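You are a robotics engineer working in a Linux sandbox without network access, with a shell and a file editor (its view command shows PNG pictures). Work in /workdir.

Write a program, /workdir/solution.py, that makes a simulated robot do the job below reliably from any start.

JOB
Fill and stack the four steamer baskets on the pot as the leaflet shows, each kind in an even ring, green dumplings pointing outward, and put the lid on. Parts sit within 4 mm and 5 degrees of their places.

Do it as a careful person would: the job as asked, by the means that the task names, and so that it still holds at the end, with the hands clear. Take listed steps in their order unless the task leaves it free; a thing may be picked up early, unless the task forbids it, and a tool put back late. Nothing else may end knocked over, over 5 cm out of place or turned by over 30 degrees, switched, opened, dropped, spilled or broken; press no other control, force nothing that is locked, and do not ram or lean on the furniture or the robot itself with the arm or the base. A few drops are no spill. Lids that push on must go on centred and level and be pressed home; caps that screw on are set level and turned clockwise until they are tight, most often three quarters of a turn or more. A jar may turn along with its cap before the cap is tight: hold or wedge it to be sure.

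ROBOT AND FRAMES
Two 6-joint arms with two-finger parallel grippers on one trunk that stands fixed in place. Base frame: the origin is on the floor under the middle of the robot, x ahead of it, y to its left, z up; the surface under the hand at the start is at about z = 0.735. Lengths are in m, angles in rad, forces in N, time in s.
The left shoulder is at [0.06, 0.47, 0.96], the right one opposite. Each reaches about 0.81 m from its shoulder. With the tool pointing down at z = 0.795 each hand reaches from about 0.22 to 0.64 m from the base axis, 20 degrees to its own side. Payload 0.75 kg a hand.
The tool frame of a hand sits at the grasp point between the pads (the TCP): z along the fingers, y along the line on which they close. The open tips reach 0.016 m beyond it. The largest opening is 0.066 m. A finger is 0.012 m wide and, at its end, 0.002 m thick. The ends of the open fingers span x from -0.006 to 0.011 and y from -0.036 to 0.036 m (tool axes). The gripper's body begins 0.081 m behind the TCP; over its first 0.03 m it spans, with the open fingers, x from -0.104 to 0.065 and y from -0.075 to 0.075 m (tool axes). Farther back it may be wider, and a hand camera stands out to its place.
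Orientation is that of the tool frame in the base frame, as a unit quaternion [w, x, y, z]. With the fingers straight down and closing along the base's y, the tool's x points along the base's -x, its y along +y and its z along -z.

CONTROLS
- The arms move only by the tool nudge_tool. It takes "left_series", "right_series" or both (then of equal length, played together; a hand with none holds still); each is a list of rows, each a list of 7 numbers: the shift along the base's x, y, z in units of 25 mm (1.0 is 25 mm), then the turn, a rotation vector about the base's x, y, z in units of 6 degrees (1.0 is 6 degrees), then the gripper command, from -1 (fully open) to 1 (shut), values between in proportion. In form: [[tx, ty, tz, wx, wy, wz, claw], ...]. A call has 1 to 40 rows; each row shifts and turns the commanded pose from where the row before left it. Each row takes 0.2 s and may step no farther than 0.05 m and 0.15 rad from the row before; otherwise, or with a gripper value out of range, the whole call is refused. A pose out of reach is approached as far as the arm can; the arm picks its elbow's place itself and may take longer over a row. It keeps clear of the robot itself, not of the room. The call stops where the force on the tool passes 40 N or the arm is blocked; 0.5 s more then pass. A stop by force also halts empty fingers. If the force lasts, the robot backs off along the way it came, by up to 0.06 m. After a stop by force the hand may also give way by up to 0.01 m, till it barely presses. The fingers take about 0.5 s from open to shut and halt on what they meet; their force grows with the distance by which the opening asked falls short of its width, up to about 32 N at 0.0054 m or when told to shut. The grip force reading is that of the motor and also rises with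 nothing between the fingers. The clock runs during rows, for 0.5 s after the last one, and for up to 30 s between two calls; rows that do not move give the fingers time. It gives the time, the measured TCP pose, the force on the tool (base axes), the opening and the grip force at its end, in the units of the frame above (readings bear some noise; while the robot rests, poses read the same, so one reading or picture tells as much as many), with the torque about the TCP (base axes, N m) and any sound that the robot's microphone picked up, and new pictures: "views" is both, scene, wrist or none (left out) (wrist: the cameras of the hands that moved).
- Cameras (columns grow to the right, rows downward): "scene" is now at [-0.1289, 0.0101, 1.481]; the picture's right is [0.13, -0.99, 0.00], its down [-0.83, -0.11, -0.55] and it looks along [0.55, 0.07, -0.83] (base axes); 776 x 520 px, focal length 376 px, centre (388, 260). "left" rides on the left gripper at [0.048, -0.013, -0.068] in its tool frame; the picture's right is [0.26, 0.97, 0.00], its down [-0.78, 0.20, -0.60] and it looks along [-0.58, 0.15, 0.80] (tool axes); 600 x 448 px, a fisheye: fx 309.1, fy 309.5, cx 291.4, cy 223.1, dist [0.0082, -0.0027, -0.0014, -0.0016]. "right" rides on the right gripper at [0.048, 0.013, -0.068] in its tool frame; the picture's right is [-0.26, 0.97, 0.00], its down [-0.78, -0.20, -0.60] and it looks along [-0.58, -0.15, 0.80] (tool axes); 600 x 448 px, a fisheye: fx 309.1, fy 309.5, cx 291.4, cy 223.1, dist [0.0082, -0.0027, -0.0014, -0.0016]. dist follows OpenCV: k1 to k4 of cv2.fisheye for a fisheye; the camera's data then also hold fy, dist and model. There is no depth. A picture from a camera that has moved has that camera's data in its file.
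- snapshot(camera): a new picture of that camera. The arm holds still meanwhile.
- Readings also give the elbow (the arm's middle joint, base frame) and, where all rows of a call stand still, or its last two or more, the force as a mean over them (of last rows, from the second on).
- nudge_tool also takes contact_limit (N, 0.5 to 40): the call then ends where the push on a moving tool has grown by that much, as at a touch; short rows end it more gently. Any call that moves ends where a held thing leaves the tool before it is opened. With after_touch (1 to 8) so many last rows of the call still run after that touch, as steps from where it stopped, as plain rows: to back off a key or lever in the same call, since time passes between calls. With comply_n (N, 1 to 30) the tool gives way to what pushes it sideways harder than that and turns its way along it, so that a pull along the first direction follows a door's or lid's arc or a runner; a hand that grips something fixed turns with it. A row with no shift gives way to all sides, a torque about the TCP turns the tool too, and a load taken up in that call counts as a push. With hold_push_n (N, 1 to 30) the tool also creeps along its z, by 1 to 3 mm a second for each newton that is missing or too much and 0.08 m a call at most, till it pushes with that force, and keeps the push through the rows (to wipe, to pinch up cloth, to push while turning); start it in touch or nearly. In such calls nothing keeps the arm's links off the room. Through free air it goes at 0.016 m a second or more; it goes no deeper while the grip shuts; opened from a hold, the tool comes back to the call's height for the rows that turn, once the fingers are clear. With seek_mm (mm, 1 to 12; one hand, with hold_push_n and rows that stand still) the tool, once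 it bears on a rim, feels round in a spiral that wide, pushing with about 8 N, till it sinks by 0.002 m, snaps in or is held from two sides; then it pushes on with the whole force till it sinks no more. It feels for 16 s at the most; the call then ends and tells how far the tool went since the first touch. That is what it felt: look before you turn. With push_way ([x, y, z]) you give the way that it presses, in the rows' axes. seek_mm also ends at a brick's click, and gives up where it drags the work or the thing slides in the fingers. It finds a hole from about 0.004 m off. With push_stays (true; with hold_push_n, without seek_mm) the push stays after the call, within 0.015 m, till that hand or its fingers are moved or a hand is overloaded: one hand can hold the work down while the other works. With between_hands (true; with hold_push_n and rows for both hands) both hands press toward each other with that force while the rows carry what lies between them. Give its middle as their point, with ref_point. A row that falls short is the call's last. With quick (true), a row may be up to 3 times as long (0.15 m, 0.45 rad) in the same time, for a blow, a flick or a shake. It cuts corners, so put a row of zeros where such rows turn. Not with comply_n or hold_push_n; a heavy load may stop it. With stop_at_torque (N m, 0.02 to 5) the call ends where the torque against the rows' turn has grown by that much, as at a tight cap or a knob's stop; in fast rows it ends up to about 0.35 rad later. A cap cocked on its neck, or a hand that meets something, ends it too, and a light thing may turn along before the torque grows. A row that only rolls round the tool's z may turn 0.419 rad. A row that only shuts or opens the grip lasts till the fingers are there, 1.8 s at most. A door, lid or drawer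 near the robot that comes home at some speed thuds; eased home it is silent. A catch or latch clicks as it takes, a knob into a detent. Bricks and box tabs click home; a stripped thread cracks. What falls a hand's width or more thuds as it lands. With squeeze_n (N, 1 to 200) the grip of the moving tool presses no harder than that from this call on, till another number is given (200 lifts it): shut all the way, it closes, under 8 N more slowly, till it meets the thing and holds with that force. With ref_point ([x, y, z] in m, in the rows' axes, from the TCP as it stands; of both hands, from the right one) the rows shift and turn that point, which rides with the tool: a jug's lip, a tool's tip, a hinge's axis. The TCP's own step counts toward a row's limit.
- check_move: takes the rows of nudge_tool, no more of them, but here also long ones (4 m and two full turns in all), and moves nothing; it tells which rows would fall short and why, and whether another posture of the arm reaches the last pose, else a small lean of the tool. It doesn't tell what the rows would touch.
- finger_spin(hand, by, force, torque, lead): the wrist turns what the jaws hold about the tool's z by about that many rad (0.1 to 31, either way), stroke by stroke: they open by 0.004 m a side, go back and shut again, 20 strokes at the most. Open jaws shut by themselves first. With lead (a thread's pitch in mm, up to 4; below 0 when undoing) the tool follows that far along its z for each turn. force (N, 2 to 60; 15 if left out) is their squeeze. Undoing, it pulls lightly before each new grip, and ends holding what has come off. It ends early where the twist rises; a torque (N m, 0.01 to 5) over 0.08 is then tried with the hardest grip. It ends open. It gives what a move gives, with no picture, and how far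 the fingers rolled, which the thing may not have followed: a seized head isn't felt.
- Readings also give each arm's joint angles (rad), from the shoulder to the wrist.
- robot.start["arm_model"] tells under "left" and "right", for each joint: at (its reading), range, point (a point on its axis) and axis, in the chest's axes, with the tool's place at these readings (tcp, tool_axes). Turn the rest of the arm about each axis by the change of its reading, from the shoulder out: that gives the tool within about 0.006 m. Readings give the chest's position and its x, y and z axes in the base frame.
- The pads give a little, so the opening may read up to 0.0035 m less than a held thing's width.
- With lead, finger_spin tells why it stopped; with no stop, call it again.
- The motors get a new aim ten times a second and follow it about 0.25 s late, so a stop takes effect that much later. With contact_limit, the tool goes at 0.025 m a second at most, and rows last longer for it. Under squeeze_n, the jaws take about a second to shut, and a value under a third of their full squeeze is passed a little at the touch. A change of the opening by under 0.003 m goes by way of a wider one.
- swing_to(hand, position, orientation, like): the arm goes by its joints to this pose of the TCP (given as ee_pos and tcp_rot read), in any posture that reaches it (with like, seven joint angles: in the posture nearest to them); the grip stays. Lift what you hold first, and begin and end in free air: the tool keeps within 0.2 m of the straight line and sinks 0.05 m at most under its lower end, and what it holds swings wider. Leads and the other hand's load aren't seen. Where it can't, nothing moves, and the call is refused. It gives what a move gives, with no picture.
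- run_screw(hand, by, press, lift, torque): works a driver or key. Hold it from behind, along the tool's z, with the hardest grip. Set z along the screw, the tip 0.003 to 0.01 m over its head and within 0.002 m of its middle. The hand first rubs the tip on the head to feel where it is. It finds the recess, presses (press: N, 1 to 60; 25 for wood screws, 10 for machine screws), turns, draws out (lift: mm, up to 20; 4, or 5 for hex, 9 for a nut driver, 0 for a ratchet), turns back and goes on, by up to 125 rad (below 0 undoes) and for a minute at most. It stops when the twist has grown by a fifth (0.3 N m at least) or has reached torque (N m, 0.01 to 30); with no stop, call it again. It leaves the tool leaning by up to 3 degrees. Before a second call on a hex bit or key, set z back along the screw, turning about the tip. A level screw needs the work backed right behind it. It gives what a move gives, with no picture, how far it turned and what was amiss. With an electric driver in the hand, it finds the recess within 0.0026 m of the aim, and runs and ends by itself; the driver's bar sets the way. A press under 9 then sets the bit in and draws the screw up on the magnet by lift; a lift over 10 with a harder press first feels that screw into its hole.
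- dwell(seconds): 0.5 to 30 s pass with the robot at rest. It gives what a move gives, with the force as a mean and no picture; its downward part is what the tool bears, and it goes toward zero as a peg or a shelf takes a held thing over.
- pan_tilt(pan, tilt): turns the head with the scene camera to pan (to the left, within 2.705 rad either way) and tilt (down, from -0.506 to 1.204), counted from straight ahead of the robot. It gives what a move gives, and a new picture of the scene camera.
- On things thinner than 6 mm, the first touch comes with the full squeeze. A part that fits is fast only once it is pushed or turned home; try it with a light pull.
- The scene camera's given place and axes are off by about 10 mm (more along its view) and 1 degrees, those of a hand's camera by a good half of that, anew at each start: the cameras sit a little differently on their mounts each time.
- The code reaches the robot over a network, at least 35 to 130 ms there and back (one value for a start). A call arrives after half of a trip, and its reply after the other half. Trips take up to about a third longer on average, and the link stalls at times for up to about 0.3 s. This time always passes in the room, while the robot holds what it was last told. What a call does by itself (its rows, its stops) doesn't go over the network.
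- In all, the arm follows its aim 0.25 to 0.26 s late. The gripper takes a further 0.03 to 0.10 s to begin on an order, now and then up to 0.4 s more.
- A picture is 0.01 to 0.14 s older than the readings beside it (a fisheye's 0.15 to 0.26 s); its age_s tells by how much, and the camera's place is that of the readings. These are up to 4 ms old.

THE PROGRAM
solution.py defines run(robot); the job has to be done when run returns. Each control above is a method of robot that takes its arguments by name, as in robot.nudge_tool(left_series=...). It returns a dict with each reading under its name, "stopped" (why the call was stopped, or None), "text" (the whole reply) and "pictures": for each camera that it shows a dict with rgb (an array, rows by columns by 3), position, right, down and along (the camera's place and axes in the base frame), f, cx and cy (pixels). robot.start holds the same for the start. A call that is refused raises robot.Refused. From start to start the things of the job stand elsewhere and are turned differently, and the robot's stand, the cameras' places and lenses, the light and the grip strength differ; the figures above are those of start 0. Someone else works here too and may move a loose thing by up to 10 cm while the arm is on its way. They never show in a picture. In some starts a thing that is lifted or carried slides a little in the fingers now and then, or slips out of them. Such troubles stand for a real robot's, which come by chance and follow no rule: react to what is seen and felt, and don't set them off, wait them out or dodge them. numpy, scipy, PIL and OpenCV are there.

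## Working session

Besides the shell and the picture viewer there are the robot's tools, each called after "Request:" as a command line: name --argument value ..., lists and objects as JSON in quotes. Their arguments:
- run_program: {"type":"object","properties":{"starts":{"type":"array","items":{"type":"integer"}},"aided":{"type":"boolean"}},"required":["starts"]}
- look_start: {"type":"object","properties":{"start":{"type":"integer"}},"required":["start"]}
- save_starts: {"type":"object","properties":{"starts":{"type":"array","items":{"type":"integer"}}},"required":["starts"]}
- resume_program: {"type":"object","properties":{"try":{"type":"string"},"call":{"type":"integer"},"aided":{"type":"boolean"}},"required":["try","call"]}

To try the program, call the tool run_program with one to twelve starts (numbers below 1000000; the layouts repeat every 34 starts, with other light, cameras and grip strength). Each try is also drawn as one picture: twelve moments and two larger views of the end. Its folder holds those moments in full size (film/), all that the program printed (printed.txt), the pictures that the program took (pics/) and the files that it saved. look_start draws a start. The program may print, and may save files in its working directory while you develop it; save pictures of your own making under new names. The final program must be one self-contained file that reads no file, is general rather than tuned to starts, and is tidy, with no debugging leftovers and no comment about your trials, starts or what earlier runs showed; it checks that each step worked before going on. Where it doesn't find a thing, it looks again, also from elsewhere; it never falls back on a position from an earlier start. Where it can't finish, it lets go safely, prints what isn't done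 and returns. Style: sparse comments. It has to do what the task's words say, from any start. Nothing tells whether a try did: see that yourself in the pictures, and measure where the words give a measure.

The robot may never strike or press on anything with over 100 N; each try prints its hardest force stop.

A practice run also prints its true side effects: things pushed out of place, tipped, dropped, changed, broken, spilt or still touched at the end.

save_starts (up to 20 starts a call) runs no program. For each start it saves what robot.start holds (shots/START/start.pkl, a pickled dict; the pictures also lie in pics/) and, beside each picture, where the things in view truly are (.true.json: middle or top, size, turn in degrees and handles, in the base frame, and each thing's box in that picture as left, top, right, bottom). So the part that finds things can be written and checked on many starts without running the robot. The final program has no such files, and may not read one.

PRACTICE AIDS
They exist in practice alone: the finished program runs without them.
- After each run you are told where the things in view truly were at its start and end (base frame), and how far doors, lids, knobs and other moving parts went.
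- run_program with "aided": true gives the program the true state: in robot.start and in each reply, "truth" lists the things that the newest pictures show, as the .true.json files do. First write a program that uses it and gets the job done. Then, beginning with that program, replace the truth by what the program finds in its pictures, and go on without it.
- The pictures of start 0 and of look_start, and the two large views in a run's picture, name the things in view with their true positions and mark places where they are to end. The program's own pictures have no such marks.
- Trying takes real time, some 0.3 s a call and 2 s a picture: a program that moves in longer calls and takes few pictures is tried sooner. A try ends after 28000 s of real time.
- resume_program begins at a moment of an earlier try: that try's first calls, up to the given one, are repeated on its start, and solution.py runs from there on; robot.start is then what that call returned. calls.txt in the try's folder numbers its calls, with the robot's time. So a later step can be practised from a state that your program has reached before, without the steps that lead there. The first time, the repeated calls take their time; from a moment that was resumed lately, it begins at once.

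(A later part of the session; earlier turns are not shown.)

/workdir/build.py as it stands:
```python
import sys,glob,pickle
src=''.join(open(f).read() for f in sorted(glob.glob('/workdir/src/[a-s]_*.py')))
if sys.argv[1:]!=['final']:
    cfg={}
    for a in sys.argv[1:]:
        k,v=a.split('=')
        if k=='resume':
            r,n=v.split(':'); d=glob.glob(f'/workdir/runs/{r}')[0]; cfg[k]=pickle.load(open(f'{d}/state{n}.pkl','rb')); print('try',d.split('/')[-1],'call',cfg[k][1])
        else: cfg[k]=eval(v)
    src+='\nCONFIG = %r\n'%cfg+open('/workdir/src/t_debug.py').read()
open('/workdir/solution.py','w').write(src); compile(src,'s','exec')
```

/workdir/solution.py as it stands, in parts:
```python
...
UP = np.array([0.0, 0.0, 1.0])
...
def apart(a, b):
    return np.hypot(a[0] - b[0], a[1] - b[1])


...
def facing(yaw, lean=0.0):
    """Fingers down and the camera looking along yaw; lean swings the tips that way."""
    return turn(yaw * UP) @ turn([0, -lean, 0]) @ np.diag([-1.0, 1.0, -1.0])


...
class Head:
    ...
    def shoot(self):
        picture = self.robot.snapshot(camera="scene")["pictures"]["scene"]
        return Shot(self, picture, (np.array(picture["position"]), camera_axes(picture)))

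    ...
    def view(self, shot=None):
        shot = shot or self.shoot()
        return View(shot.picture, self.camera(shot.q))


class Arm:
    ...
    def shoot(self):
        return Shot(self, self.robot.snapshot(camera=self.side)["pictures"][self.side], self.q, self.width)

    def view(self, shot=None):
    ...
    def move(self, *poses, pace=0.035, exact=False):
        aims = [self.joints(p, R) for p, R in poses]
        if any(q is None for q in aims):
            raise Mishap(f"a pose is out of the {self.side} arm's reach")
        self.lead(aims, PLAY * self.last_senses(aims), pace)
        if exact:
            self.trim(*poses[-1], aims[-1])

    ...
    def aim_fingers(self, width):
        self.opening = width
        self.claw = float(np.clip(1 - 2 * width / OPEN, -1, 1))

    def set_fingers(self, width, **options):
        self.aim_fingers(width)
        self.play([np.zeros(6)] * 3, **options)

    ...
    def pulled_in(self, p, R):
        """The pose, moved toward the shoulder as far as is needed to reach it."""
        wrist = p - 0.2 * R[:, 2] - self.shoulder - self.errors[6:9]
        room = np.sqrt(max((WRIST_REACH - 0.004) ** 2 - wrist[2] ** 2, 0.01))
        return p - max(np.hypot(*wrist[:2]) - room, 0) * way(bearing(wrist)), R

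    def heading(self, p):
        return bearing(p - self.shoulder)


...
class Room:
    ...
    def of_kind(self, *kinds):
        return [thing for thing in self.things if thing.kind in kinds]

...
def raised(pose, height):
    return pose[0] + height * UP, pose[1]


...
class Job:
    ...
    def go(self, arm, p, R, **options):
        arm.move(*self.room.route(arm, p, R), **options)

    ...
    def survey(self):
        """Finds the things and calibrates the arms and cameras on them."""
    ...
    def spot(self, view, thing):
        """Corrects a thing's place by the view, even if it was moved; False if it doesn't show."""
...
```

```bash
cd /workdir; wc -c runs/01[6-9]*/printed.txt runs/02[0-7]*/printed.txt; ls tmp/*.py | tr '\n' ' '; for r in 016 017 018 019 020; do echo "#### $r"; sed -n '/^def experiment/,$p' runs/${r}_start0/solution.py | head -32 | cut -c1-200;  head -c 900 runs/${r}_start0/printed.txt; done
```

```text
 409 runs/016_start0/printed.txt
 138 runs/017_start0/printed.txt
 507 runs/018_start0/printed.txt
 176 runs/019_start0/printed.txt
 239 runs/019_start9/printed.txt
1306 runs/020_start0/printed.txt
 626 runs/021_start0/printed.txt
 164 runs/022_start0/printed.txt
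   0 runs/023_start0/printed.txt
1589 runs/024_start0/printed.txt
1814 runs/025_start0/printed.txt
  22 runs/026_start0/printed.txt
  22 runs/027_start0/printed.txt
7012 total
tmp/cn.py tmp/cn2.py tmp/e1.py tmp/e2.py tmp/e3.py tmp/e4.py tmp/ed.py tmp/exp_cone.py tmp/exp_ease.py tmp/exp_feel.py tmp/exp_move.py tmp/exp_phase.py tmp/exp_touch.py tmp/exp_wedge.py tmp/h1.py tmp/l1.py tmp/l2.py tmp/l3.py tmp/l4.py tmp/l5.py tmp/v1.py tmp/w1.py tmp/w2.py #### 016
def experiment(job):
    global SQUEEZE
    for kind,forces in (('cone',(4,7,10,14)),('dumpling',(7,10,14,20)),('purse',(7,10,14,20))):
        for piece,F in zip(sorted(job.room.of_kind(kind),key=lambda t:-t.p[1]),forces):
            SQUEEZE=F; arm=job.right
            try:
                job.pick(arm,piece); w=arm.width; g=_T['reply']['right_grip_force']
                v=arm.view(); job.check_hold(arm,v)
                p=piece.p; above,pose=job.release_plan(arm,[(0,p,piece.yaw)],0.03); arm.move(above,pose,pace=0.02); job.let_go(arm,arm.width+0.016); arm.move(above)
                print(kind,F,(p*1000).round()[:2],round(w*1000,1),g)
            except Mishap as e: print(kind,F,e); arm.move(arm.pulled_in(arm.p+0.06*UP,arm.R))
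cone 4 [ 389. -150.] 36.4 4.7
cone 7 the right hand missed the cone
cone 10 the right hand missed the cone
cone 14 [ 414. -372.] 37.6 12.1
dumpling 7 [ 494. -131.] 26.2 4.9
dumpling 10 [ 484. -203.] 26.0 9.5
dumpling 14 [ 483. -365.] 26.0 12.2
dumpling 20 [ 304. -382.] 25.8 19.0
purse 7 [ 590. -113.] 31.9 8.2
purse 10 [ 576. -210.] 32.3 9.2
purse 14 [ 592. -277.] 31.5 12.8
purse 20 [ 535. -353.] 31.6 17.7
#### 017
def experiment(job):
    global SQUEEZE
    for kind,forces in (('cone',(1,2,3,1.5)),):
        for piece,F in zip(sorted(job.room.of_kind(kind),key=lambda t:-t.p[1]),forces):
            SQUEEZE=F; arm=job.right
            try:
                job.pick(arm,piece); w=arm.width; g=_T['reply']['right_grip_force']
                v=arm.view(); job.check_hold(arm,v); print(_T['reply']['text'][:0],end='')
                p=piece.p; above,pose=job.release_plan(arm,[(0,p,piece.yaw)],0.03); arm.move(above,pose,pace=0.02); job.let_go(arm,arm.width+0.016); arm.move(above)
                print(kind,F,(p*1000).round()[:2],round(w*1000,1),g)
            except Mishap as e: print(kind,F,e); arm.move(arm.pulled_in(arm.p+0.06*UP,arm.R))
cone 1 the right hand missed the cone
cone 2 [ 414. -212.] 38.1 4.7
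cone 3 [ 415. -293.] 37.8 5.1
cone 1.5 the right hand missed the cone
#### 018
def experiment(job):
    arm=job.right
    def close(w,sq):
        arm.set_fingers(w,squeeze_n=sq); r=_T['reply']; return '%.1f/%.1f'%(arm.width*1000,r['right_grip_force']),arm.width<0.035 or r['stopped']
    plans=[[(w/1000,200) for w in np.arange(38.5,33,-0.3)],[(0.0,2.5)]*12,[(w/1000,200) for w in np.arange(38.4,33,-0.3)],[(0.037,3)]*12]
    for piece,plan in zip(sorted(job.room.of_kind('cone'),key=lambda t:-t.p[1]),plans):
        def take(*a):
            out=[]
            for w,sq in plan:
                arm.set_fingers(0.043,squeeze_n=200)
                s,broke=close(w,sq); out.append('%.1f:%s'%(w*1000,s))
                if broke: out.append('BROKE'); break
            print(plan[0][1],' '.join(out)); arm.set_fingers(0.055,squeeze_n=200); raise Done
        job.take=take
        try: job.pick(arm,piece)
        except Done: arm.move((arm.p+0.06*UP,arm.R))
200 38.5:38.2/0.5 38.2:38.2/0.4 37.9:38.2/0.0 37.6:37.8/1.2 37.3:37.6/1.8 37.0:37.5/2.8 36.7:37.5/2.8 36.4:39.6/0.0 BROKE
2.5 0.0:26.2/0.0 BROKE
200 38.4:38.5/0.2 38.1:38.2/1.4 37.8:37.6/0.0 37.5:37.6/0.1 37.2:37.6/0.0 36.9:36.6/0.0 36.6:36.6/0.0 36.3:36.6/0.1 36.0:35.5/0.1 35.7:35.5/0.1 35.4:35.5/0.1 35.1:35.5/0.0 34.8:34.7/0.0 BROKE
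3 37.0:38.1/3.9 37.0:38.1/4.0 37.0:38.1/3.6 37.0:38.2/3.6 37.0:38.2/3.6 37.0:38.2/3.6 37.0:38.2/3.4 37.0:38.2/4.0 37.0:38.2/3.9 37.0:38.2/3.6 37.0:38.2/3.5 37.0:38.2/3.8
#### 019
def experiment(job):
    job.survey(); arm=job.right; rng=np.random.default_rng(0)
    def close(w,sq):
        arm.set_fingers(w,squeeze_n=sq); r=_T['reply']; return '%.1f/%.1f'%(arm.width*1000,r['right_grip_force']),arm.width<0.035 or r['stopped'] or (w<0.0372 and r['right_grip_force']<0.3)
    plans=[[(w/1000,7.5) for w in np.arange(37.6,34,-0.3)],[(0.037,3)]*10,[(0.0364,2)]*10,[(0.037,2)]*10]
    for piece,plan in zip(sorted(job.room.of_kind('cone'),key=lambda t:-t.p[1]),plans):
        def take(*a):
            out=[]; p,R=arm.p,arm.R
            for k,(w,sq) in enumerate(plan):
                s,broke=close(w,sq); out.append(('%.1f:'%(w*1000) if sq>7 else '')+s)
                arm.set_fingers(0.047)
                if broke: out.append('BROKE'); break
                arm.move((p+R[:,1]*0.001*(-1)**k,level(0.07*k)@R))
            print(plan[0],' '.join(out)); arm.set_fingers(0.055); raise Done
        job.take=take
        try: job.pick(arm,piece)
        except Done: arm.move((arm.p+0.06*UP,arm.R))
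(np.float64(0.0376), 7.5) 37.6:40.0/0.1 37.3:34.9/23.6 BROKE
(0.037, 3) 36.9/0.0 BROKE
(0.0364, 2) 37.9/3.6 37.9/3.2 38.1/3.7 38.5/1.4 36.7/0.0 BROKE
(0.037, 2) 40.4/0.0 BROKE
#### 020
def experiment(job):
    arm=job.right; said=[]
    def ramp(a,b,step,jiggle):
        ws=np.linspace(a,b,int(round(abs(a-b)/step))+1)[1:]; t=_T['t']
        rows=[[0,0,jiggle*(-1)**k,0,0,0,float(1-2*w/1000/OPEN)] for k,w in enumerate(list(ws)+[b,b])]
        r=job.robot.nudge_tool(right_series=rows); arm.read(r); arm.aim_fingers(b/1000)
        broke=r['stopped'] or (b<37.1 and r['right_grip_force']<0.3)
        if broke and not said: said.append(1); print(r['text'][:900])
        return '%.1f:%.1f/%.1f(%+.1fs)'%(b,arm.width*1000,r['right_grip_force'],r['t']-t-0.2*len(rows)),broke
    for piece,(step,jiggle) in zip(sorted(job.room.of_kind('cone'),key=lambda t:-t.p[1]),[(0.25,0),(0.25,0.004),(0.6,0.004)]):
        def take(*a):
            out=[]
            for b in np.arange(37.4,32,-0.4):
                arm.set_fingers(0.042)
                s,broke=ramp(42,b,step,jiggle); out.append(s)
                if broke: out.append('BROKE'); break
            print(step,jiggle,' '.join(out)); arm.set_fingers(0.055); raise Done
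        job.take=take
        try: job.pick(arm,piece)
        except Done: arm.move((arm.p+0.06*UP,arm.R))
t: 204.4
left_ee_pos: [0.3308, 0.5617, 1.1035]
left_tcp_rot: [0.003, 0.001, 1.0, -0.003]
left_force: [0.5, 0.0, 0.2]
left_mean force: [0.05, -0.03, -0.01]
left_wrist_torque: [-0.01, 0.0, 0.04]
left_gripper_width: 0.066
left_grip_force: 0.0
left_joint angles: [-0.332, -0.237, 0.0, 1.682, 0.005, 1.695, -0.332]
left_elbow: [0.0481, 0.466, 1.2657]
right_ee_pos: [0.4003, -0.145, 0.7635]
right_tcp_rot: [0.014, -0.497, 0.868, -0.006]
right_force: [0.3, 0.2, 0.4]
right_mean force: [-0.03, -0.1, 0.06]
right_wrist_torque: [-0.14, 0.08, -0.01]
right_gripper_width: 0.0327
right_grip_force: 0.1
right_joint angles: [0.771, 0.682, 0.0, 1.583, -0.026, 0.853, -0.253]
right_elbow: [0.2291, -0.306, 1.155]
right joints allow a turn about the tool's z of: [3.316, -2.793]
chest position: [0.0002, -0.0, 0.9599]
chest axes: [[1.0, 0.0, 0.0], [0.0, 1.0, 0.0], [0.0, 0.0, 1.0]]
head pan, tilt: [0.119, 0.918]
0.25 
```

```bash
cd /workdir; tail -c 420 runs/020_start0/printed.txt; for r in 021 022 024 025; do echo "#### $r"; sed -n '/^def experiment/,$p' runs/${r}_start0/solution.py | head -40 | cut -c1-220;  head -c 1900 runs/${r}_start0/printed.txt; done; ls runs/023_start0
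```

```text
, 0.918]
0.25 0 37.4:37.9/0.6(+1.5s) 37.0:36.4/29.1(+0.7s) 36.6:37.4/4.3(+0.9s) 36.2:36.4/31.4(+1.4s) 35.8:37.0/6.6(+0.6s) 35.4:37.0/9.4(+0.5s) 35.0:36.7/12.7(+1.0s) 34.6:36.7/12.7(+1.0s) 34.2:36.7/15.4(+1.1s) 33.8:36.7/15.7(+1.0s) 33.4:36.6/19.7(+5.8s) 33.0:36.6/18.9(+0.7s) 32.6:32.7/0.1(+1.0s) BROKE
0.25 0.004 37.4:37.2/0.1(+0.8s) 37.0:36.7/0.1(+0.5s) BROKE
0.6 0.004 37.4:37.4/0.0(+1.5s) 37.0:36.6/0.2(+0.8s) BROKE
#### 021
def experiment(job):
    arm=job.right; N=[0]
    def gone():
        v=arm.view(); _keep(v,[],'x'); n=sum((t.get('centre') or [0,0,0])[2]<-1 for t in _T['truth']); b=n>N[0]; N[0]=max(n,N[0]); return b
    def ramp(a,b,step,jiggle):
        ws=np.linspace(a,b,int(round(abs(a-b)/step))+1)[1:]
        rows=[[0,0,jiggle*(-1)**k,0,0,0,float(1-2*w/1000/OPEN)] for k,w in enumerate(list(ws)+[b,b])]
        r=job.robot.nudge_tool(right_series=rows); arm.read(r); arm.aim_fingers(b/1000)
    W=lambda w:('w%.1f'%w,lambda:arm.set_fingers(w/1000))
    RP=lambda b:('ramp%.1f'%b,lambda:ramp(42,b,0.25,0))
    SH=lambda d:('shift%d'%d,lambda:arm.move((arm.p+arm.R[:,1]*d/1000,arm.R),pace=0.002))
    plans=[[W(42)]+[x for b in (37.4,37,36.6,36.2,35.8,35,34) for x in (RP(b),W(42))],
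           [SH(14),SH(-28),W(50),SH(4),W(44),W(40),W(44),W(39),W(44),W(38.5),W(44),W(38),W(44),W(37.5),W(44),W(37),W(44),W(36.5)],
           [W(42),W(38.7),W(42),W(38.3),W(42),W(37.9),W(42),W(37.5),W(42),W(37.1),W(42),W(36.7),W(42),W(36.3),W(42),W(35.9)]]
    for piece,plan in zip(sorted(job.room.of_kind('cone'),key=lambda t:-t.p[1]),plans):
        def take(*a):
            out=[]
            for name,f in [('down',lambda:0)]+plan:
                f(); g=_T['reply'].get('right_grip_force',0); out.append('%s:%.1f/%.1f'%(name,arm.width*1000,g))
                if gone(): out.append('BROKE v%d'%_T['calls']); break
            print(' '.join(out)); arm.set_fingers(0.055); raise Done
        job.take=take
        try: job.pick(arm,piece)
        except Done: arm.move((arm.p+0.06*UP,arm.R))
    print([t for t in _T['truth'] if 'cone' in t['name']][-1])
down:58.0/0.2 w42.0:42.0/0.1 ramp37.4:36.9/0.1 BROKE v43
down:58.9/0.3 shift14:58.9/0.1 shift-28:58.9/0.1 w50.0:49.9/0.1 shift4:49.9/0.1 w44.0:43.9/0.0 w40.0:40.0/0.1 w44.0:43.9/0.1 w39.0:39.0/0.0 w44.0:43.9/0.2 w38.5:39.0/0.3 w44.0:43.9/0.1 w38.0:38.4/1.3 w44.0:44.4/0.1 w37.5:37.4/0.1 BROKE v79
down:58.0/0.1 w42.0:42.1/0.3 w38.7:38.5/0.8 w42.0:41.5/0.8 w38.3:38.7/0.0 w42.0:41.8/0.2 w37.9:38.2/1.8 w42.0:42.4/0.7 w37.5:38.1/2.3 w42.0:42.1/0.1 w37.1:39.8/1.3 BROKE v106
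{'name': 'frozen yellow corn cone', 'centre': [0.42, -0.375, 0.764], 'size': [0.039, 0.039, 0.034], 'yaw': -3.0, 'tilt': 0, 'foot_top_z': [0.747, 0.781]}
#### 022
def experiment(job):
    arm=job.right; N=[0]
    if not job.pot: job.survey()
    def gone():
        arm.shoot(); n=sum((t.get('centre') or [0,0,0])[2]<-1 for t in _T['truth']); b=n>N[0]; N[0]=max(n,N[0]); return b
    def W(w,sq):
        t=_T['t']; arm.set_fingers(w/1000,squeeze_n=sq); return '%.1f/%.1f'%(arm.width*1000,_T['reply']['right_grip_force']),_T['t']-t
    for piece,plan in zip(sorted(job.room.of_kind('cone'),key=lambda t:-t.p[1]),PLANS):
        def take(*a):
            out=[]; p,R=arm.p,arm.R
            for k in range(REPEAT):
                r=[W(*x) for x in plan]; out.append('>'.join(x[0] for x in r))
                if k==1: out.append('(%s s)'%' '.join('%.1f'%x[1] for x in r))
                if gone(): out.append('BROKE'); break
                W(45,plan[-1][1]); arm.move((p+R[:,1]*0.001*(-1)**k,level(0.06*(k+1))@R))
            print(plan,' '.join(out)); arm.set_fingers(0.055); raise Done
        job.take=take
        try: job.pick(arm,piece)
        except Done: arm.move((arm.p+0.06*UP,arm.R))
REPEAT=12; PLANS=[[(38.2,2),(0,2)],[(38.6,2),(0,2)],[(38.3,200),(0,1)]]
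[(38.2, 2), (0, 2)] 39.0/0.1>23.7/1.9 BROKE
[(38.6, 2), (0, 2)] 38.7/1.2>38.7/1.1 39.1/0.4>31.9/1.2 (1.1 5.9 s) BROKE
[(38.3, 200), (0, 1)] 38.5/0.0>24.8/3.4 BROKE
#### 024
def experiment(job):
    arm=job.right; N=[0]
    if not job.pot: job.survey()
    def gone():
        arm.shoot(); n=sum((t.get('centre') or [0,0,0])[2]<-1 for t in _T['truth']); b=n>N[0]; N[0]=max(n,N[0]); return b
    def S(piece):
        tip=(arm.p+arm.R[:,2]*0.016-piece.p)[2]*1000; r=_T['reply']
        return '%.1f:%.1f/%.1f/%.0f'%(tip,arm.width*1000,r['right_grip_force'],arm.force[2])
    arm.set_fingers(OPEN,squeeze_n=200)
    for piece,w0 in zip(sorted(job.room.of_kind('cone'),key=lambda t:-t.p[1]),PLANS):
        def descend(arm,above,pose):
            arm.move(*job.room.route(arm,*above),raised(pose,0.016),pace=0.02,exact=True)
            arm.set_fingers(OPEN); arm.set_fingers(w0/1000); out=[S(piece)]
            arm.move(raised(pose,0.013),pace=0.004); out.append(S(piece)); top=0
            for k in range(30):
                arm.play([np.array([0,0,-0.04,0,0,0]),np.zeros(6)]); out.append(S(piece))
                f=_T['reply']['right_grip_force']; top=max(top,f)
                if top>1.5 and f<0.3*top or (arm.p-pose[0])[2]<-0.0015: break
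            if gone(): out.append('BROKE')
            else:
                arm.move((arm.p+0.02*UP,arm.R),pace=0.005); out.append('UP '+S(piece))
                job.robot.dwell(seconds=10); arm.play([np.zeros(6)]); out.append(S(piece))
                arm.shoot(); out.append(str([t['centre'] for t in _T['truth'] if 'cone' in t['name'] and apart(t['centre'],piece.p)<0.02]))
                arm.move((arm.p-0.019*UP,arm.R),pace=0.005)
            print(w0,' '.join(out)); arm.set_fingers(0.055); raise Done
        job.descend=descend
        try: job.pick(arm,piece)
        except Done: arm.move((arm.p+0.06*UP,arm.R))
PLANS=[37,36,35,34]
37 20.3:37.0/0.0/-1 17.2:37.0/0.0/2 16.1:37.0/0.1/2 15.1:37.0/0.1/2 14.1:37.0/0.1/2 13.3:37.0/0.1/3 12.9:37.0/0.1/1 11.8:37.0/0.7/2 11.1:37.0/0.3/1 10.0:37.0/0.1/2 9.3:37.0/0.1/2 9.3:37.0/0.2/2 8.5:37.2/1.6/4 8.1:37.4/1.2/3 7.8:37.4/1.1/3 4.7:36.7/0.1/2 BROKE
36 21.4:35.8/0.0/-0 16.6:35.8/0.6/4 16.3:36.0/1.0/5 15.9:36.3/1.2/7 15.8:36.3/1.7/7 14.0:36.7/3.1/6 13.6:36.7/2.6/6 13.1:36.7/2.7/6 12.5:36.7/3.6/6 11.1:37.0/4.0/8 10.3:37.0/3.9/7 9.3:37.2/4.6/8 8.9:37.4/5.5/8 8.4:37.4/5.3/9 3.6:38.5/0.1/1 BROKE
35 21.3:34.9/0.1/0 17.5:35.2/0.8/5 17.1:35.2/1.2/4 13.0:35.5/0.1/2 12.3:35.5/0.0/3 11.8:35.5/0.1/2 11.4:35.5/0.1/2 11.3:35.5/0.8/5 11.2:35.5/1.2/8 11.0:35.7/1.1/10 10.9:35.8/1.3/12 10.9:35.8/1.3/12 10.4:35.8/1.5/16 10.3:36.0/1.6/18 10.3:36.0/1.8/20 9.2:35.8/1.4/20 9.2:35.8/1.9/21 9.1:36.0/2.0/23 9.2:36.2/2.1/25 9.3:36.2/2.3/26 9.3:36.2/1.9/27 9.2:36.2/1.7/29 9.2:36.2/1.7/30 9.2:36.2/2.3/31 9.3:36.2/1.8/32 9.3:36.2/2.0/34 9.3:36.2/1.8/34 9.2:36.2/2.4/37 10.0:35.7/0.7/5 BROKE
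34 19.1:33.6/0.0/-2 18.3:33.8/0.4/2 18.0:33.9/0.5/3 17.3:34.0/1.4/5 17.0:34.2/1.7/6 16.4:34.5/3.4/8 15.9:34.9/3.9/8 14.7:34.9/4.3/7 14.5:34.9/4.7/8 14.0:35.1/5.2/10 13.1:35.4/5.7/10 12.6:35.5/6.1/12 11.9:35.5/9.4/12 11.8:35.5/9.2/14 11.4:35.7/9.1/17 11.1:35.8/10.4/17 10.0:36.2/10.7/18 9.2:36.2/15.4/19 9.2:36.2/14.6/20 9.2:36.2/14.8/22 9.2:36.3/15.4/23 9.2:36.3/15.4/24 9.2:36.3/15.3/25 9.0:36.3/15.6/26 7.9:36.7/17.2/26 7.3:37.0/17.6/28 6.9:37.0/18.2/27 6.2:37.4/18.6/28 6.0:37.4/18.9/28 3.5:37.4/19.1/25 3.5:37.4/18.8/26 3.4:37.4/18.7/28 UP 10.6:37.4/18.6/1 11.7:37.4/18.6/-0 [[0.426, -0.376, 0.772]]
#### 025
def experiment(job):
    arm=job.right; N=[0]; rng=np.random.default_rng(1)
    def rows(ws,sq=200):
        r=job.robot.nudge_tool(right_series=[[0]*6+[1-2*w/66] for w in ws],squeeze_n=sq); arm.read(r); arm.aim_fingers(ws[-1]/1000); return '%.2f'%(arm.width*1000)
    rows([66]*3)
    print('rev1',[ (rows([30,46,46,46])) for k in range(6)])
    print('rev2',[ (rows([66,46,46,46])) for k in range(6)])
    print('rev3',[ (rows([0,46,46,46])) for k in range(6)])
    print('rev4',[ (rows([42,50,46,46,46])) for k in range(6)])
    print('small',[ (rows([46+(k%2)*1.3]*3)) for k in range(6)])
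    print('full',[ (rows([66]*3),rows([46]*3)) for k in range(4)])
    print('shut',[ (sq,rows([0]*3,sq),rows([46]*3)) for sq in (1,2,4,7,10,15,20,200)])
    print('part',[ (w,rows([w]*3),rows([46]*3)) for w in (0.3,0.6,1,1.5)])
    print('caprev',[ (rows([30,46,46,46],2),rows([52]*3)) for k in range(4)])
    def gone():
        arm.shoot(); n=sum((t.get('centre') or [0,0,0])[2]<-1 for t in _T['truth']); b=n>N[0]; N[0]=max(n,N[0]); return b
    def S(piece):
        tip=(arm.p+arm.R[:,2]*0.016-piece.p)[2]*1000; r=_T['reply']
        return '%.1f:%.1f/%.1f'%(tip,arm.width*1000,r['right_grip_force'])
    def where(piece):
        arm.shoot(); return str([(t['centre'],t['tilt']) for t in _T['truth'] if 'cone' in t['name'] and apart(t['centre'],piece.p)<0.02])
    for piece,(w0,cap) in zip(sorted(job.room.of_kind('cone'),key=lambda t:-t.p[1]),PLANS):
        def descend(arm,above,pose):
            arm.move(*job.room.route(arm,*above),raised(pose,0.014),pace=0.02,exact=True)
            out=[]
            for k in range(16):
                arm.set_fingers(w0/1000); out.append(S(piece))
                if _T['reply']['right_grip_force']>0.9: break
                arm.set_fingers(0.043); arm.move(raised(pose,0.013-0.001*k),pace=0.004)
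            p=arm.p
            arm.move((arm.p+0.04*UP,arm.R),pace=0.01); out.append('UP '+S(piece)+where(piece))
            arm.move((arm.p,level(0.8)@arm.R),(arm.p+(0,0.05,0),arm.R),(arm.p,arm.R)); out.append(S(piece)+where(piece))
            arm.move((p+0.001*UP,arm.R),pace=0.005); out.append('DOWN '+S(piece))
            if cap:
                arm.set_fingers(0,squeeze_n=cap); out.append('cap '+S(piece))
            if gone(): out.append('BROKE')
            print(w0,' '.join(out)); arm.set_fingers(0.055); arm.set_fingers(0.055,squeeze_n=200); raise Done
        job.descend=descend
        try: job.pick(arm,piece)
        except Done: arm.move((arm.p+0.06*UP,arm.R))
rev1 ['46.00', '46.00', '46.00', '46.00', '46.00', '46.00']
rev2 ['46.00', '46.00', '46.00', '46.00', '46.00', '46.00']
rev3 ['46.00', '45.70', '45.70', '45.70', '46.20', '46.20']
rev4 ['46.00', '46.00', '46.20', '46.20', '46.40', '46.40']
small ['46.40', '47.30', '46.20', '47.30', '46.00', '47.10']
full [('66.00', '46.00'), ('66.00', '46.00'), ('66.00', '46.00'), ('66.00', '46.00')]
shut [(1, '0.00', '45.90'), (2, '0.00', '46.00'), (4, '0.10', '45.60'), (7, '0.00', '46.20'), (10, '0.10', '46.40'), (15, '0.00', '46.40'), (20, '0.00', '45.90'), (200, '0.00', '46.00')]
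part [(0.3, '0.00', '45.70'), (0.6, '0.00', '45.70'), (1, '0.00', '46.20'), (1.5, '2.40', '46.50')]
caprev [('46.50', '52.50'), ('46.50', '52.50'), ('46.50', '52.50'), ('46.50', '52.50')]
37 18.3:37.5/0.1 17.4:37.5/0.1 14.7:37.5/0.1 16.6:37.5/0.0 12.9:37.5/0.1 14.5:37.5/0.1 9.2:37.5/0.0 13.2:37.5/0.1 7.8:37.0/1.7 UP 48.1:37.2/2.1[([0.396, -0.153, 0.804], 0)] 48.6:37.2/2.0[([0.396, -0.155, 0.805], 1)] DOWN 8.3:37.2/2.2
37 19.0:37.2/0.1 16.3:37.2/0.1 17.2:37.2/0.1 13.4:37.4/0.1 15.6:37.4/0.2 12.3:37.5/0.1 14.1:37.5/0.1 8.3:37.5/0.2 12.0:37.5/0.1 8.3:37.5/0.0 9.2:37.5/0.2 5.0:37.5/0.1 8.3:37.5/0.1 3.8:37.5/0.1 5.2:37.5/0.0 2.7:37.9/2.4 UP 41.7:37.2/0.0[] 40.5:37.2/0.0[] DOWN 6.3:37.2/0.1 cap 6.6:21.6/3.6 BROKE
37 17.2:36.6/0.1 16.4:36.6/0.0 15.8:36.7/0.4 16.9:36.7/0.1 13.1:36.7/0.3 14.8:36.7/0.1 11.0:36.7/0.2 12.1:36.9/0.0 9.4:37.0/0.4 10.1:37.0/0.0 5.9:37.5/1.7 UP 48.0:37.5/0.9[([0.421, -0.293, 0.806], 1)] 48.3:37.5/1.4[([0.42, -0.295, 0.806], 0)] DOWN 6.3:37.5/2.0 cap 6.2:37.5/1.3
37 17.4:37.5/0.0 16.4:37.5/0.2 16.9:37.5/0.2 14.1:37.5/0.0 15.9:37.5/0.0 11.7:37.5/0.0 13.5:37.5/0.0 10.8:36.9/1.2 UP 52.5:36.9/1.7[([0.42, -0.373, 0.806], 1)] 52.0:36.9/1.4[([0.419, -0.374, 0.805], 0)] DOWN 10.9:36.9/1.1 cap 9.8:20.8/5.3 BROKE
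calls.txt
dbg
film
film.png
grip.pkl
pics
printed.txt
solution.py
trace.txt
truth.pkl
```

```bash
cd /workdir; cat > tmp/exp_h.py <<'E'

def experiment(job):
    arm=job.right; N=[0]; job.survey(); rng=np.random.default_rng(int(job.pot.p[0]*1e7)); out=open('res.txt','w')
    def cones():
        arm.shoot(); return [t for t in _T['truth'] if 'cone' in t['name']]
    def gone(C):
        n=sum(t['centre'][2]<-1 for t in C); b=n>N[0]; N[0]=max(n,N[0]); return b
    hs=list(rng.permutation([[23,27,31,36],[25,29,33,39]][rng.integers(2)]))
    for piece,h in zip(sorted(job.room.of_kind('cone'),key=lambda t:t.p[0])[:4],hs):
        try:
            head=arm.heading(piece.p); res=[]
            for k in range(10):
                yaw=head-0.6+0.13*k; R=facing(yaw)
                pose=(piece.p+h/1000*UP-R[:,0]*0.002,R)
                if k%3==0:
                    arm.aim_fingers(0.056); job.go(arm,*raised(pose,0.05)); job.spot(arm.view(),piece); pose=(piece.p+h/1000*UP-R[:,0]*0.002,R)
                arm.move(pose,pace=0.02,exact=True); z=(arm.p-piece.p)[2]*1000
                arm.set_fingers(0.044); arm.set_fingers(0,squeeze_n=4); w,f=arm.width*1000,arm.squeeze
                C=cones()
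                if gone(C): res.append('%.0f:BROKE'%z); break
                c=min(C,key=lambda t:apart(t['centre'],piece.p)); rel=(np.degrees(yaw)-c['yaw'])%30
                try: arm.move(raised(pose,0.015),pace=0.01)
                except Mishap: pass
                C=cones(); w2=arm.width*1000
                if gone(C): res.append('%.0f:%.1f/%.0f/y%.0f/LIFTBROKE'%(z,w,f,rel)); break
                c=min(C,key=lambda t:apart(t['centre'],piece.p)); up=c['centre'][2]>0.770
                res.append('%.0f:%.1f/%.0f/y%.0f%s'%(z,w,f,rel,'' if up else '/SLIP'))
                if up: arm.move(raised(pose,0.001),pace=0.008)
                arm.set_fingers(0.056)
                if gone(cones()): res.append('DOWNBROKE'); break
                if c['tilt']>20: res.append('TIPPED'); break
            arm.set_fingers(0.056); arm.move(arm.pulled_in(arm.p+0.06*UP,arm.R))
        except Mishap as e:
            res.append(str(e)); arm.set_fingers(0.056); arm.move(arm.pulled_in(arm.p+0.06*UP,arm.R))
        out.write('h%d %s\n'%(h,' '.join(res))); out.flush()
E
python3 build.py exp=1; cat tmp/exp_h.py >> solution.py
```

```text
(no output)
```

Request:
run_program --starts '[0,2,13,24,34,36]' --aided true

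```text
start 0: the program ran to its end; ended at 253 s after 177 calls; force stops 0; side effects: st corn0 broken; st corn1 broken; st corn2 broken; st corn3 broken; picture: runs/031_start0/film.png
truly, at the start (base frame, m): steamer pot middle [0.542, 0.025, 0.784], turned -90.0 degrees; bamboo steamer basket middle [0.378, 0.387, 0.774], turned -90.0 degrees; frozen white bun middle [0.31, -0.122, 0.763], turned -3.0 degrees; frozen white bun middle [0.34, -0.215, 0.763], turned -9.0 degrees; frozen white bun middle [0.318, -0.324, 0.763], turned -83.0 degrees; bamboo steamer basket middle [0.378, 0.207, 0.774], turned -53.0 degrees; frozen yellow corn cone middle [0.395, -0.153, 0.764], turned -81.0 degrees; frozen yellow corn cone middle [0.42, -0.215, 0.764], turned -2.0 degrees; frozen yellow corn cone middle [0.42, -0.295, 0.764], turned -9.0 degrees; frozen yellow corn cone middle [0.42, -0.375, 0.764], turned -3.0 degrees; bamboo steamer basket middle [0.604, 0.42, 0.774], turned -166.0 degrees; frozen green dumpling middle [0.5, -0.135, 0.761], turned 8.0 degrees; frozen green dumpling middle [0.489, -0.206, 0.761], turned -126.0 degrees; frozen green dumpling middle [0.309, -0.383, 0.761], turned -13.0 degrees; frozen green dumpling middle [0.488, -0.368, 0.761], turned 101.0 degrees; bamboo steamer basket middle [0.556, 0.207, 0.774], turned 21.0 degrees
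truly, at the end (base frame, m): steamer pot middle [0.542, 0.025, 0.784], turned -90.0 degrees; bamboo steamer basket middle [0.378, 0.387, 0.774], turned -90.0 degrees; frozen white bun middle [0.31, -0.122, 0.763], turned -3.0 degrees; frozen white bun middle [0.34, -0.215, 0.763], turned -9.0 degrees; frozen white bun middle [0.318, -0.324, 0.763], turned -83.0 degrees; bamboo steamer basket middle [0.378, 0.207, 0.774], turned -53.0 degrees; frozen yellow corn cone middle [-8.549, -1.653, -59.983], turned -81.0 degrees; frozen yellow corn cone middle [-8.55, -0.653, -59.983], turned -3.0 degrees; frozen yellow corn cone middle [0.409, -0.304, 0.764], turned -9.0 degrees; frozen yellow corn cone middle [-8.551, 1.347, -59.983], turned -3.0 degrees; bamboo steamer basket middle [0.604, 0.42, 0.774], turned -166.0 degrees; frozen green dumpling middle [0.5, -0.135, 0.761], turned 8.0 degrees; frozen green dumpling middle [0.489, -0.206, 0.761], turned -126.0 degrees; frozen green dumpling middle [0.309, -0.383, 0.761], turned -13.0 degrees; frozen green dumpling middle [0.488, -0.368, 0.761], turned 101.0 degrees; bamboo steamer basket middle [0.556, 0.207, 0.774], turned 21.0 degrees

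start 2: the program ran to its end; ended at 277 s after 194 calls; force stops 0; side effects: st corn0 broken; st corn1 broken; st corn2 broken; st corn3 broken; picture: runs/031_start2/film.png
truly, at the start (base frame, m): steamer pot middle [0.542, 0.125, 0.784], turned -90.0 degrees; bamboo steamer basket middle [0.354, 0.536, 0.774], turned -163.0 degrees; frozen white bun middle [0.34, -0.035, 0.763], turned 0.0 degrees; frozen white bun middle [0.324, -0.11, 0.763], turned -157.0 degrees; frozen white bun middle [0.34, -0.195, 0.763], turned -5.0 degrees; bamboo steamer basket middle [0.378, 0.307, 0.774], turned -53.0 degrees; frozen yellow corn cone middle [0.42, -0.035, 0.764], turned 8.0 degrees; frozen yellow corn cone middle [0.42, -0.115, 0.764], turned -3.0 degrees; frozen yellow corn cone middle [0.42, -0.195, 0.764], turned -9.0 degrees; frozen yellow corn cone middle [0.42, -0.275, 0.764], turned -3.0 degrees; bamboo steamer basket middle [0.619, 0.531, 0.774], turned 17.0 degrees; frozen green dumpling middle [0.517, -0.02, 0.761], turned 148.0 degrees; frozen green dumpling middle [0.53, -0.131, 0.761], turned 103.0 degrees; frozen green dumpling middle [0.594, -0.035, 0.761], turned 48.0 degrees; frozen green dumpling middle [0.579, -0.219, 0.761], turned -165.0 degrees; bamboo steamer basket middle [0.556, 0.307, 0.774], turned 21.0 degrees
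truly, at the end (base frame, m): steamer pot middle [0.542, 0.125, 0.784], turned -90.0 degrees; bamboo steamer basket middle [0.354, 0.536, 0.774], turned -163.0 degrees; frozen white bun middle [0.34, -0.035, 0.763], turned 0.0 degrees; frozen white bun middle [0.324, -0.11, 0.763], turned -157.0 degrees; frozen white bun middle [0.34, -0.195, 0.763], turned -5.0 degrees; bamboo steamer basket middle [0.378, 0.307, 0.774], turned -53.0 degrees; frozen yellow corn cone middle [-8.55, -1.55, -59.983], turned 7.0 degrees; frozen yellow corn cone middle [-8.55, -0.55, -59.983], turned -15.0 degrees; frozen yellow corn cone middle [-8.55, 0.45, -59.983], turned -9.0 degrees; frozen yellow corn cone middle [0.412, -0.284, 0.764], turned -4.0 degrees; bamboo steamer basket middle [0.619, 0.531, 0.774], turned 17.0 degrees; frozen green dumpling middle [0.517, -0.02, 0.761], turned 148.0 degrees; frozen green dumpling middle [0.53, -0.131, 0.761], turned 103.0 degrees; frozen green dumpling middle [0.594, -0.035, 0.761], turned 48.0 degrees; frozen green dumpling middle [0.579, -0.219, 0.761], turned -165.0 degrees; bamboo steamer basket middle [0.556, 0.307, 0.774], turned 21.0 degrees

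start 13: the program ran to its end; ended at 279 s after 207 calls; force stops 0; side effects: st corn0 broken; st corn1 broken; st corn2 broken; st corn3 broken; picture: runs/031_start13/film.png
truly, at the start (base frame, m): steamer pot middle [0.542, 0.125, 0.784], turned -90.0 degrees; bamboo steamer basket middle [0.369, 0.564, 0.774], turned 86.0 degrees; frozen white bun middle [0.334, -0.096, 0.763], turned -74.0 degrees; frozen white bun middle [0.511, -0.178, 0.763], turned -138.0 degrees; frozen white bun middle [0.309, -0.188, 0.763], turned 12.0 degrees; bamboo steamer basket middle [0.378, 0.307, 0.774], turned -53.0 degrees; frozen yellow corn cone middle [0.42, -0.035, 0.764], turned 8.0 degrees; frozen yellow corn cone middle [0.42, -0.115, 0.764], turned -3.0 degrees; frozen yellow corn cone middle [0.42, -0.195, 0.764], turned -9.0 degrees; frozen yellow corn cone middle [0.42, -0.275, 0.764], turned -3.0 degrees; bamboo steamer basket middle [0.575, 0.522, 0.774], turned 5.0 degrees; frozen green dumpling middle [0.494, -0.022, 0.761], turned 154.0 degrees; frozen green dumpling middle [0.5, -0.115, 0.761], turned 6.0 degrees; frozen green dumpling middle [0.531, -0.273, 0.761], turned -18.0 degrees; frozen green dumpling middle [0.304, -0.269, 0.761], turned -119.0 degrees; bamboo steamer basket middle [0.556, 0.307, 0.774], turned 21.0 degrees
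truly, at the end (base frame, m): steamer pot middle [0.542, 0.125, 0.784], turned -90.0 degrees; bamboo steamer basket middle [0.369, 0.564, 0.774], turned 86.0 degrees; frozen white bun middle [0.334, -0.096, 0.763], turned -74.0 degrees; frozen white bun middle [0.511, -0.178, 0.763], turned -138.0 degrees; frozen white bun middle [0.309, -0.188, 0.763], turned 12.0 degrees; bamboo steamer basket middle [0.378, 0.307, 0.774], turned -53.0 degrees; frozen yellow corn cone middle [-8.55, -1.55, -59.983], turned 7.0 degrees; frozen yellow corn cone middle [-8.55, -0.55, -59.983], turned -4.0 degrees; frozen yellow corn cone middle [-8.55, 0.45, -59.983], turned -9.0 degrees; frozen yellow corn cone middle [0.422, -0.276, 0.764], turned -2.0 degrees; bamboo steamer basket middle [0.575, 0.522, 0.774], turned 5.0 degrees; frozen green dumpling middle [0.494, -0.022, 0.761], turned 154.0 degrees; frozen green dumpling middle [0.5, -0.115, 0.761], turned 6.0 degrees; frozen green dumpling middle [0.531, -0.273, 0.761], turned -18.0 degrees; frozen green dumpling middle [0.304, -0.269, 0.761], turned -119.0 degrees; bamboo steamer basket middle [0.556, 0.307, 0.774], turned 21.0 degrees

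start 24: the program ran to its end; ended at 273 s after 200 calls; force stops 0; side effects: st corn0 broken; st corn1 broken; st corn2 broken; st corn3 broken; picture: runs/031_start24/film.png
truly, at the start (base frame, m): steamer pot middle [0.541, 0.033, 0.784], turned -90.0 degrees; bamboo steamer basket middle [0.375, 0.394, 0.774], turned -90.0 degrees; frozen white bun middle [0.514, -0.387, 0.763], turned 145.0 degrees; frozen white bun middle [0.34, -0.208, 0.763], turned -8.0 degrees; frozen white bun middle [0.341, -0.288, 0.763], turned -5.0 degrees; bamboo steamer basket middle [0.376, 0.214, 0.774], turned -53.0 degrees; frozen yellow corn cone middle [0.42, -0.127, 0.764], turned 8.0 degrees; frozen yellow corn cone middle [0.42, -0.207, 0.764], turned -2.0 degrees; frozen yellow corn cone middle [0.421, -0.287, 0.764], turned -9.0 degrees; frozen yellow corn cone middle [0.421, -0.367, 0.764], turned -2.0 degrees; bamboo steamer basket middle [0.587, 0.464, 0.774], turned 55.0 degrees; frozen green dumpling middle [0.492, -0.117, 0.761], turned 32.0 degrees; frozen green dumpling middle [0.5, -0.207, 0.761], turned 6.0 degrees; frozen green dumpling middle [0.514, -0.305, 0.761], turned 103.0 degrees; frozen green dumpling middle [0.29, -0.35, 0.761], turned 149.0 degrees; bamboo steamer basket middle [0.658, 0.237, 0.774], turned 94.0 degrees
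truly, at the end (base frame, m): steamer pot middle [0.541, 0.033, 0.784], turned -90.0 degrees; bamboo steamer basket middle [0.375, 0.394, 0.774], turned -90.0 degrees; frozen white bun middle [0.514, -0.387, 0.763], turned 145.0 degrees; frozen white bun middle [0.34, -0.208, 0.763], turned -8.0 degrees; frozen white bun middle [0.341, -0.288, 0.763], turned -5.0 degrees; bamboo steamer basket middle [0.376, 0.214, 0.774], turned -53.0 degrees; frozen yellow corn cone middle [-8.55, -1.65, -59.983], turned 9.0 degrees; frozen yellow corn cone middle [-8.55, -0.65, -59.983], turned -2.0 degrees; frozen yellow corn cone middle [-8.55, 0.35, -59.983], turned -9.0 degrees; frozen yellow corn cone middle [0.415, -0.378, 0.764], turned 1.0 degrees; bamboo steamer basket middle [0.587, 0.464, 0.774], turned 55.0 degrees; frozen green dumpling middle [0.492, -0.117, 0.761], turned 32.0 degrees; frozen green dumpling middle [0.5, -0.207, 0.761], turned 6.0 degrees; frozen green dumpling middle [0.514, -0.305, 0.761], turned 103.0 degrees; frozen green dumpling middle [0.29, -0.35, 0.761], turned 149.0 degrees; bamboo steamer basket middle [0.658, 0.237, 0.774], turned 94.0 degrees

start 34: the program ran to its end; ended at 285 s after 210 calls; force stops 0; side effects: st corn0 broken; st corn1 broken; st corn2 broken; st corn3 broken; picture: runs/031_start34/film.png
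truly, at the start (base frame, m): steamer pot middle [0.542, 0.025, 0.784], turned -90.0 degrees; bamboo steamer basket middle [0.378, 0.387, 0.774], turned -90.0 degrees; frozen white bun middle [0.31, -0.122, 0.763], turned -3.0 degrees; frozen white bun middle [0.34, -0.215, 0.763], turned -9.0 degrees; frozen white bun middle [0.318, -0.324, 0.763], turned -83.0 degrees; bamboo steamer basket middle [0.378, 0.207, 0.774], turned -53.0 degrees; frozen yellow corn cone middle [0.395, -0.153, 0.764], turned -81.0 degrees; frozen yellow corn cone middle [0.42, -0.215, 0.764], turned -3.0 degrees; frozen yellow corn cone middle [0.42, -0.295, 0.764], turned -9.0 degrees; frozen yellow corn cone middle [0.42, -0.375, 0.764], turned -3.0 degrees; bamboo steamer basket middle [0.604, 0.42, 0.774], turned -166.0 degrees; frozen green dumpling middle [0.5, -0.135, 0.761], turned 8.0 degrees; frozen green dumpling middle [0.489, -0.206, 0.761], turned -126.0 degrees; frozen green dumpling middle [0.309, -0.383, 0.761], turned -13.0 degrees; frozen green dumpling middle [0.488, -0.368, 0.761], turned 101.0 degrees; bamboo steamer basket middle [0.556, 0.207, 0.774], turned 21.0 degrees
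truly, at the end (base frame, m): steamer pot middle [0.542, 0.025, 0.784], turned -90.0 degrees; bamboo steamer basket middle [0.378, 0.387, 0.774], turned -90.0 degrees; frozen white bun middle [0.31, -0.122, 0.763], turned -3.0 degrees; frozen white bun middle [0.34, -0.215, 0.763], turned -9.0 degrees; frozen white bun middle [0.318, -0.324, 0.763], turned -83.0 degrees; bamboo steamer basket middle [0.378, 0.207, 0.774], turned -53.0 degrees; frozen yellow corn cone middle [-8.55, -1.65, -59.983], turned -78.0 degrees; frozen yellow corn cone middle [-8.55, -0.65, -59.983], turned -3.0 degrees; frozen yellow corn cone middle [0.416, -0.297, 0.764], turned -9.0 degrees; frozen yellow corn cone middle [-8.55, 1.35, -59.983], turned -3.0 degrees; bamboo steamer basket middle [0.604, 0.42, 0.774], turned -166.0 degrees; frozen green dumpling middle [0.5, -0.135, 0.761], turned 8.0 degrees; frozen green dumpling middle [0.489, -0.206, 0.761], turned -126.0 degrees; frozen green dumpling middle [0.309, -0.383, 0.761], turned -13.0 degrees; frozen green dumpling middle [0.488, -0.368, 0.761], turned 101.0 degrees; bamboo steamer basket middle [0.556, 0.207, 0.774], turned 21.0 degrees

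start 36: the program ran to its end; ended at 267 s after 188 calls; force stops 0; side effects: st corn0 broken; st corn1 broken; st corn2 broken; st corn3 broken; picture: runs/031_start36/film.png
truly, at the start (base frame, m): steamer pot middle [0.542, 0.125, 0.784], turned -90.0 degrees; bamboo steamer basket middle [0.354, 0.536, 0.774], turned -163.0 degrees; frozen white bun middle [0.34, -0.035, 0.763], turned 0.0 degrees; frozen white bun middle [0.324, -0.11, 0.763], turned -157.0 degrees; frozen white bun middle [0.34, -0.195, 0.763], turned -5.0 degrees; bamboo steamer basket middle [0.378, 0.307, 0.774], turned -53.0 degrees; frozen yellow corn cone middle [0.42, -0.035, 0.764], turned 8.0 degrees; frozen yellow corn cone middle [0.42, -0.115, 0.764], turned -2.0 degrees; frozen yellow corn cone middle [0.42, -0.195, 0.764], turned -9.0 degrees; frozen yellow corn cone middle [0.42, -0.275, 0.764], turned -3.0 degrees; bamboo steamer basket middle [0.619, 0.531, 0.774], turned 17.0 degrees; frozen green dumpling middle [0.517, -0.02, 0.761], turned 148.0 degrees; frozen green dumpling middle [0.53, -0.131, 0.761], turned 103.0 degrees; frozen green dumpling middle [0.594, -0.035, 0.761], turned 48.0 degrees; frozen green dumpling middle [0.579, -0.219, 0.761], turned -165.0 degrees; bamboo steamer basket middle [0.556, 0.307, 0.774], turned 21.0 degrees
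truly, at the end (base frame, m): steamer pot middle [0.542, 0.125, 0.784], turned -90.0 degrees; bamboo steamer basket middle [0.354, 0.536, 0.774], turned -163.0 degrees; frozen white bun middle [0.34, -0.035, 0.763], turned 0.0 degrees; frozen white bun middle [0.324, -0.11, 0.763], turned -157.0 degrees; frozen white bun middle [0.34, -0.195, 0.763], turned -5.0 degrees; bamboo steamer basket middle [0.378, 0.307, 0.774], turned -53.0 degrees; frozen yellow corn cone middle [-8.549, -1.553, -59.983], turned 7.0 degrees; frozen yellow corn cone middle [-8.55, -0.553, -59.983], turned -2.0 degrees; frozen yellow corn cone middle [-8.55, 0.447, -59.983], turned -9.0 degrees; frozen yellow corn cone middle [0.416, -0.28, 0.764], turned -2.0 degrees; bamboo steamer basket middle [0.619, 0.531, 0.774], turned 17.0 degrees; frozen green dumpling middle [0.517, -0.02, 0.761], turned 148.0 degrees; frozen green dumpling middle [0.53, -0.131, 0.761], turned 103.0 degrees; frozen green dumpling middle [0.594, -0.035, 0.761], turned 48.0 degrees; frozen green dumpling middle [0.579, -0.219, 0.761], turned -165.0 degrees; bamboo steamer basket middle [0.556, 0.307, 0.774], turned 21.0 degrees
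```

```bash
cd /workdir; cat runs/031_*/res.txt | sort
```

```text
h23 21:37.8/5/y26 23:38.1/3/y4 23:37.4/4/y12 23:37.4/4/y19 23:37.8/4/y27 23:38.1/4/y4 24:37.4/4/y12 24:37.4/3/y20 24:37.6/2/y27 21:38.1/4/y5
h23 25:37.4/3/y27 23:37.8/3/y5 23:37.1/4/y11 23:37.4/4/y18 24:37.8/5/y27 24:38.1/4/y4 23:37.4/4/y12 24:36.8/4/y19 22:37.8/4/y27 22:37.8/3/y3
h23 26:36.6/5/y13 24:37.6/3/y20 22:38.0/5/y26 21:38.0/4/y3 23:37.6/5/y11 22:37.3/5/y18 23:38.0/6/y25 23:38.0/4/y2 22:37.0/4/y11 23:37.3/4/y18
h25 24:BROKE
h25 26:BROKE
h25 the right arm was stopped in row 3 (right hand): the held thing left the tool; the commanded pose is now the measured one
h27 26:BROKE
h27 27:BROKE
h27 the right arm was stopped in row 3 (right hand): the held thing left the tool; the commanded pose is now the measured one
h29 29:36.7/5/y1 29:36.4/4/y10 30:35.5/4/y16 28:36.6/6/y24 29:36.6/4/y1 28:36.4/4/y9 29:35.4/6/y16 28:35.4/6/y24 31:34.9/5/y1 30:34.9/4/y8
h29 29:37.0/4/y1 29:36.0/5/y9 30:35.5/4/y15 29:36.2/4/y24 30:36.2/4/y1 29:36.2/4/y9 29:35.5/4/y15 31:34.5/3/y24 28:35.7/4/y30 30:34.8/4/y8
h29 31:36.0/5/y26 28:36.6/4/y4 30:36.0/4/y11 27:36.3/6/y19 28:36.6/4/y26 29:36.3/5/y3 30:36.0/4/y11 30:35.6/3/y18 30:35.3/3/y27 27:36.0/4/y3
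h31 31:36.3/4/y24 30:BROKE
h31 32:34.9/4/y13/SLIP 29:35.8/6/y22 32:35.2/4/y29/SLIP DOWNBROKE
h31 32:BROKE
h33 34:32.8/5/y24/SLIP 34:33.0/5/y3/SLIP 31:BROKE
h33 the right arm was stopped in row 3 (right hand): the held thing left the tool; the commanded pose is now the measured one
h33 the right arm was stopped in row 3 (right hand): the held thing left the tool; the commanded pose is now the measured one
h36 36:BROKE
h36 37:BROKE
h36 38:29.0/3/y1/SLIP 35:31.4/5/y8/SLIP DOWNBROKE
h39 39:BROKE
h39 41:BROKE
h39 the right arm was stopped in row 3 (right hand): the held thing left the tool; the commanded pose is now the measured one
```

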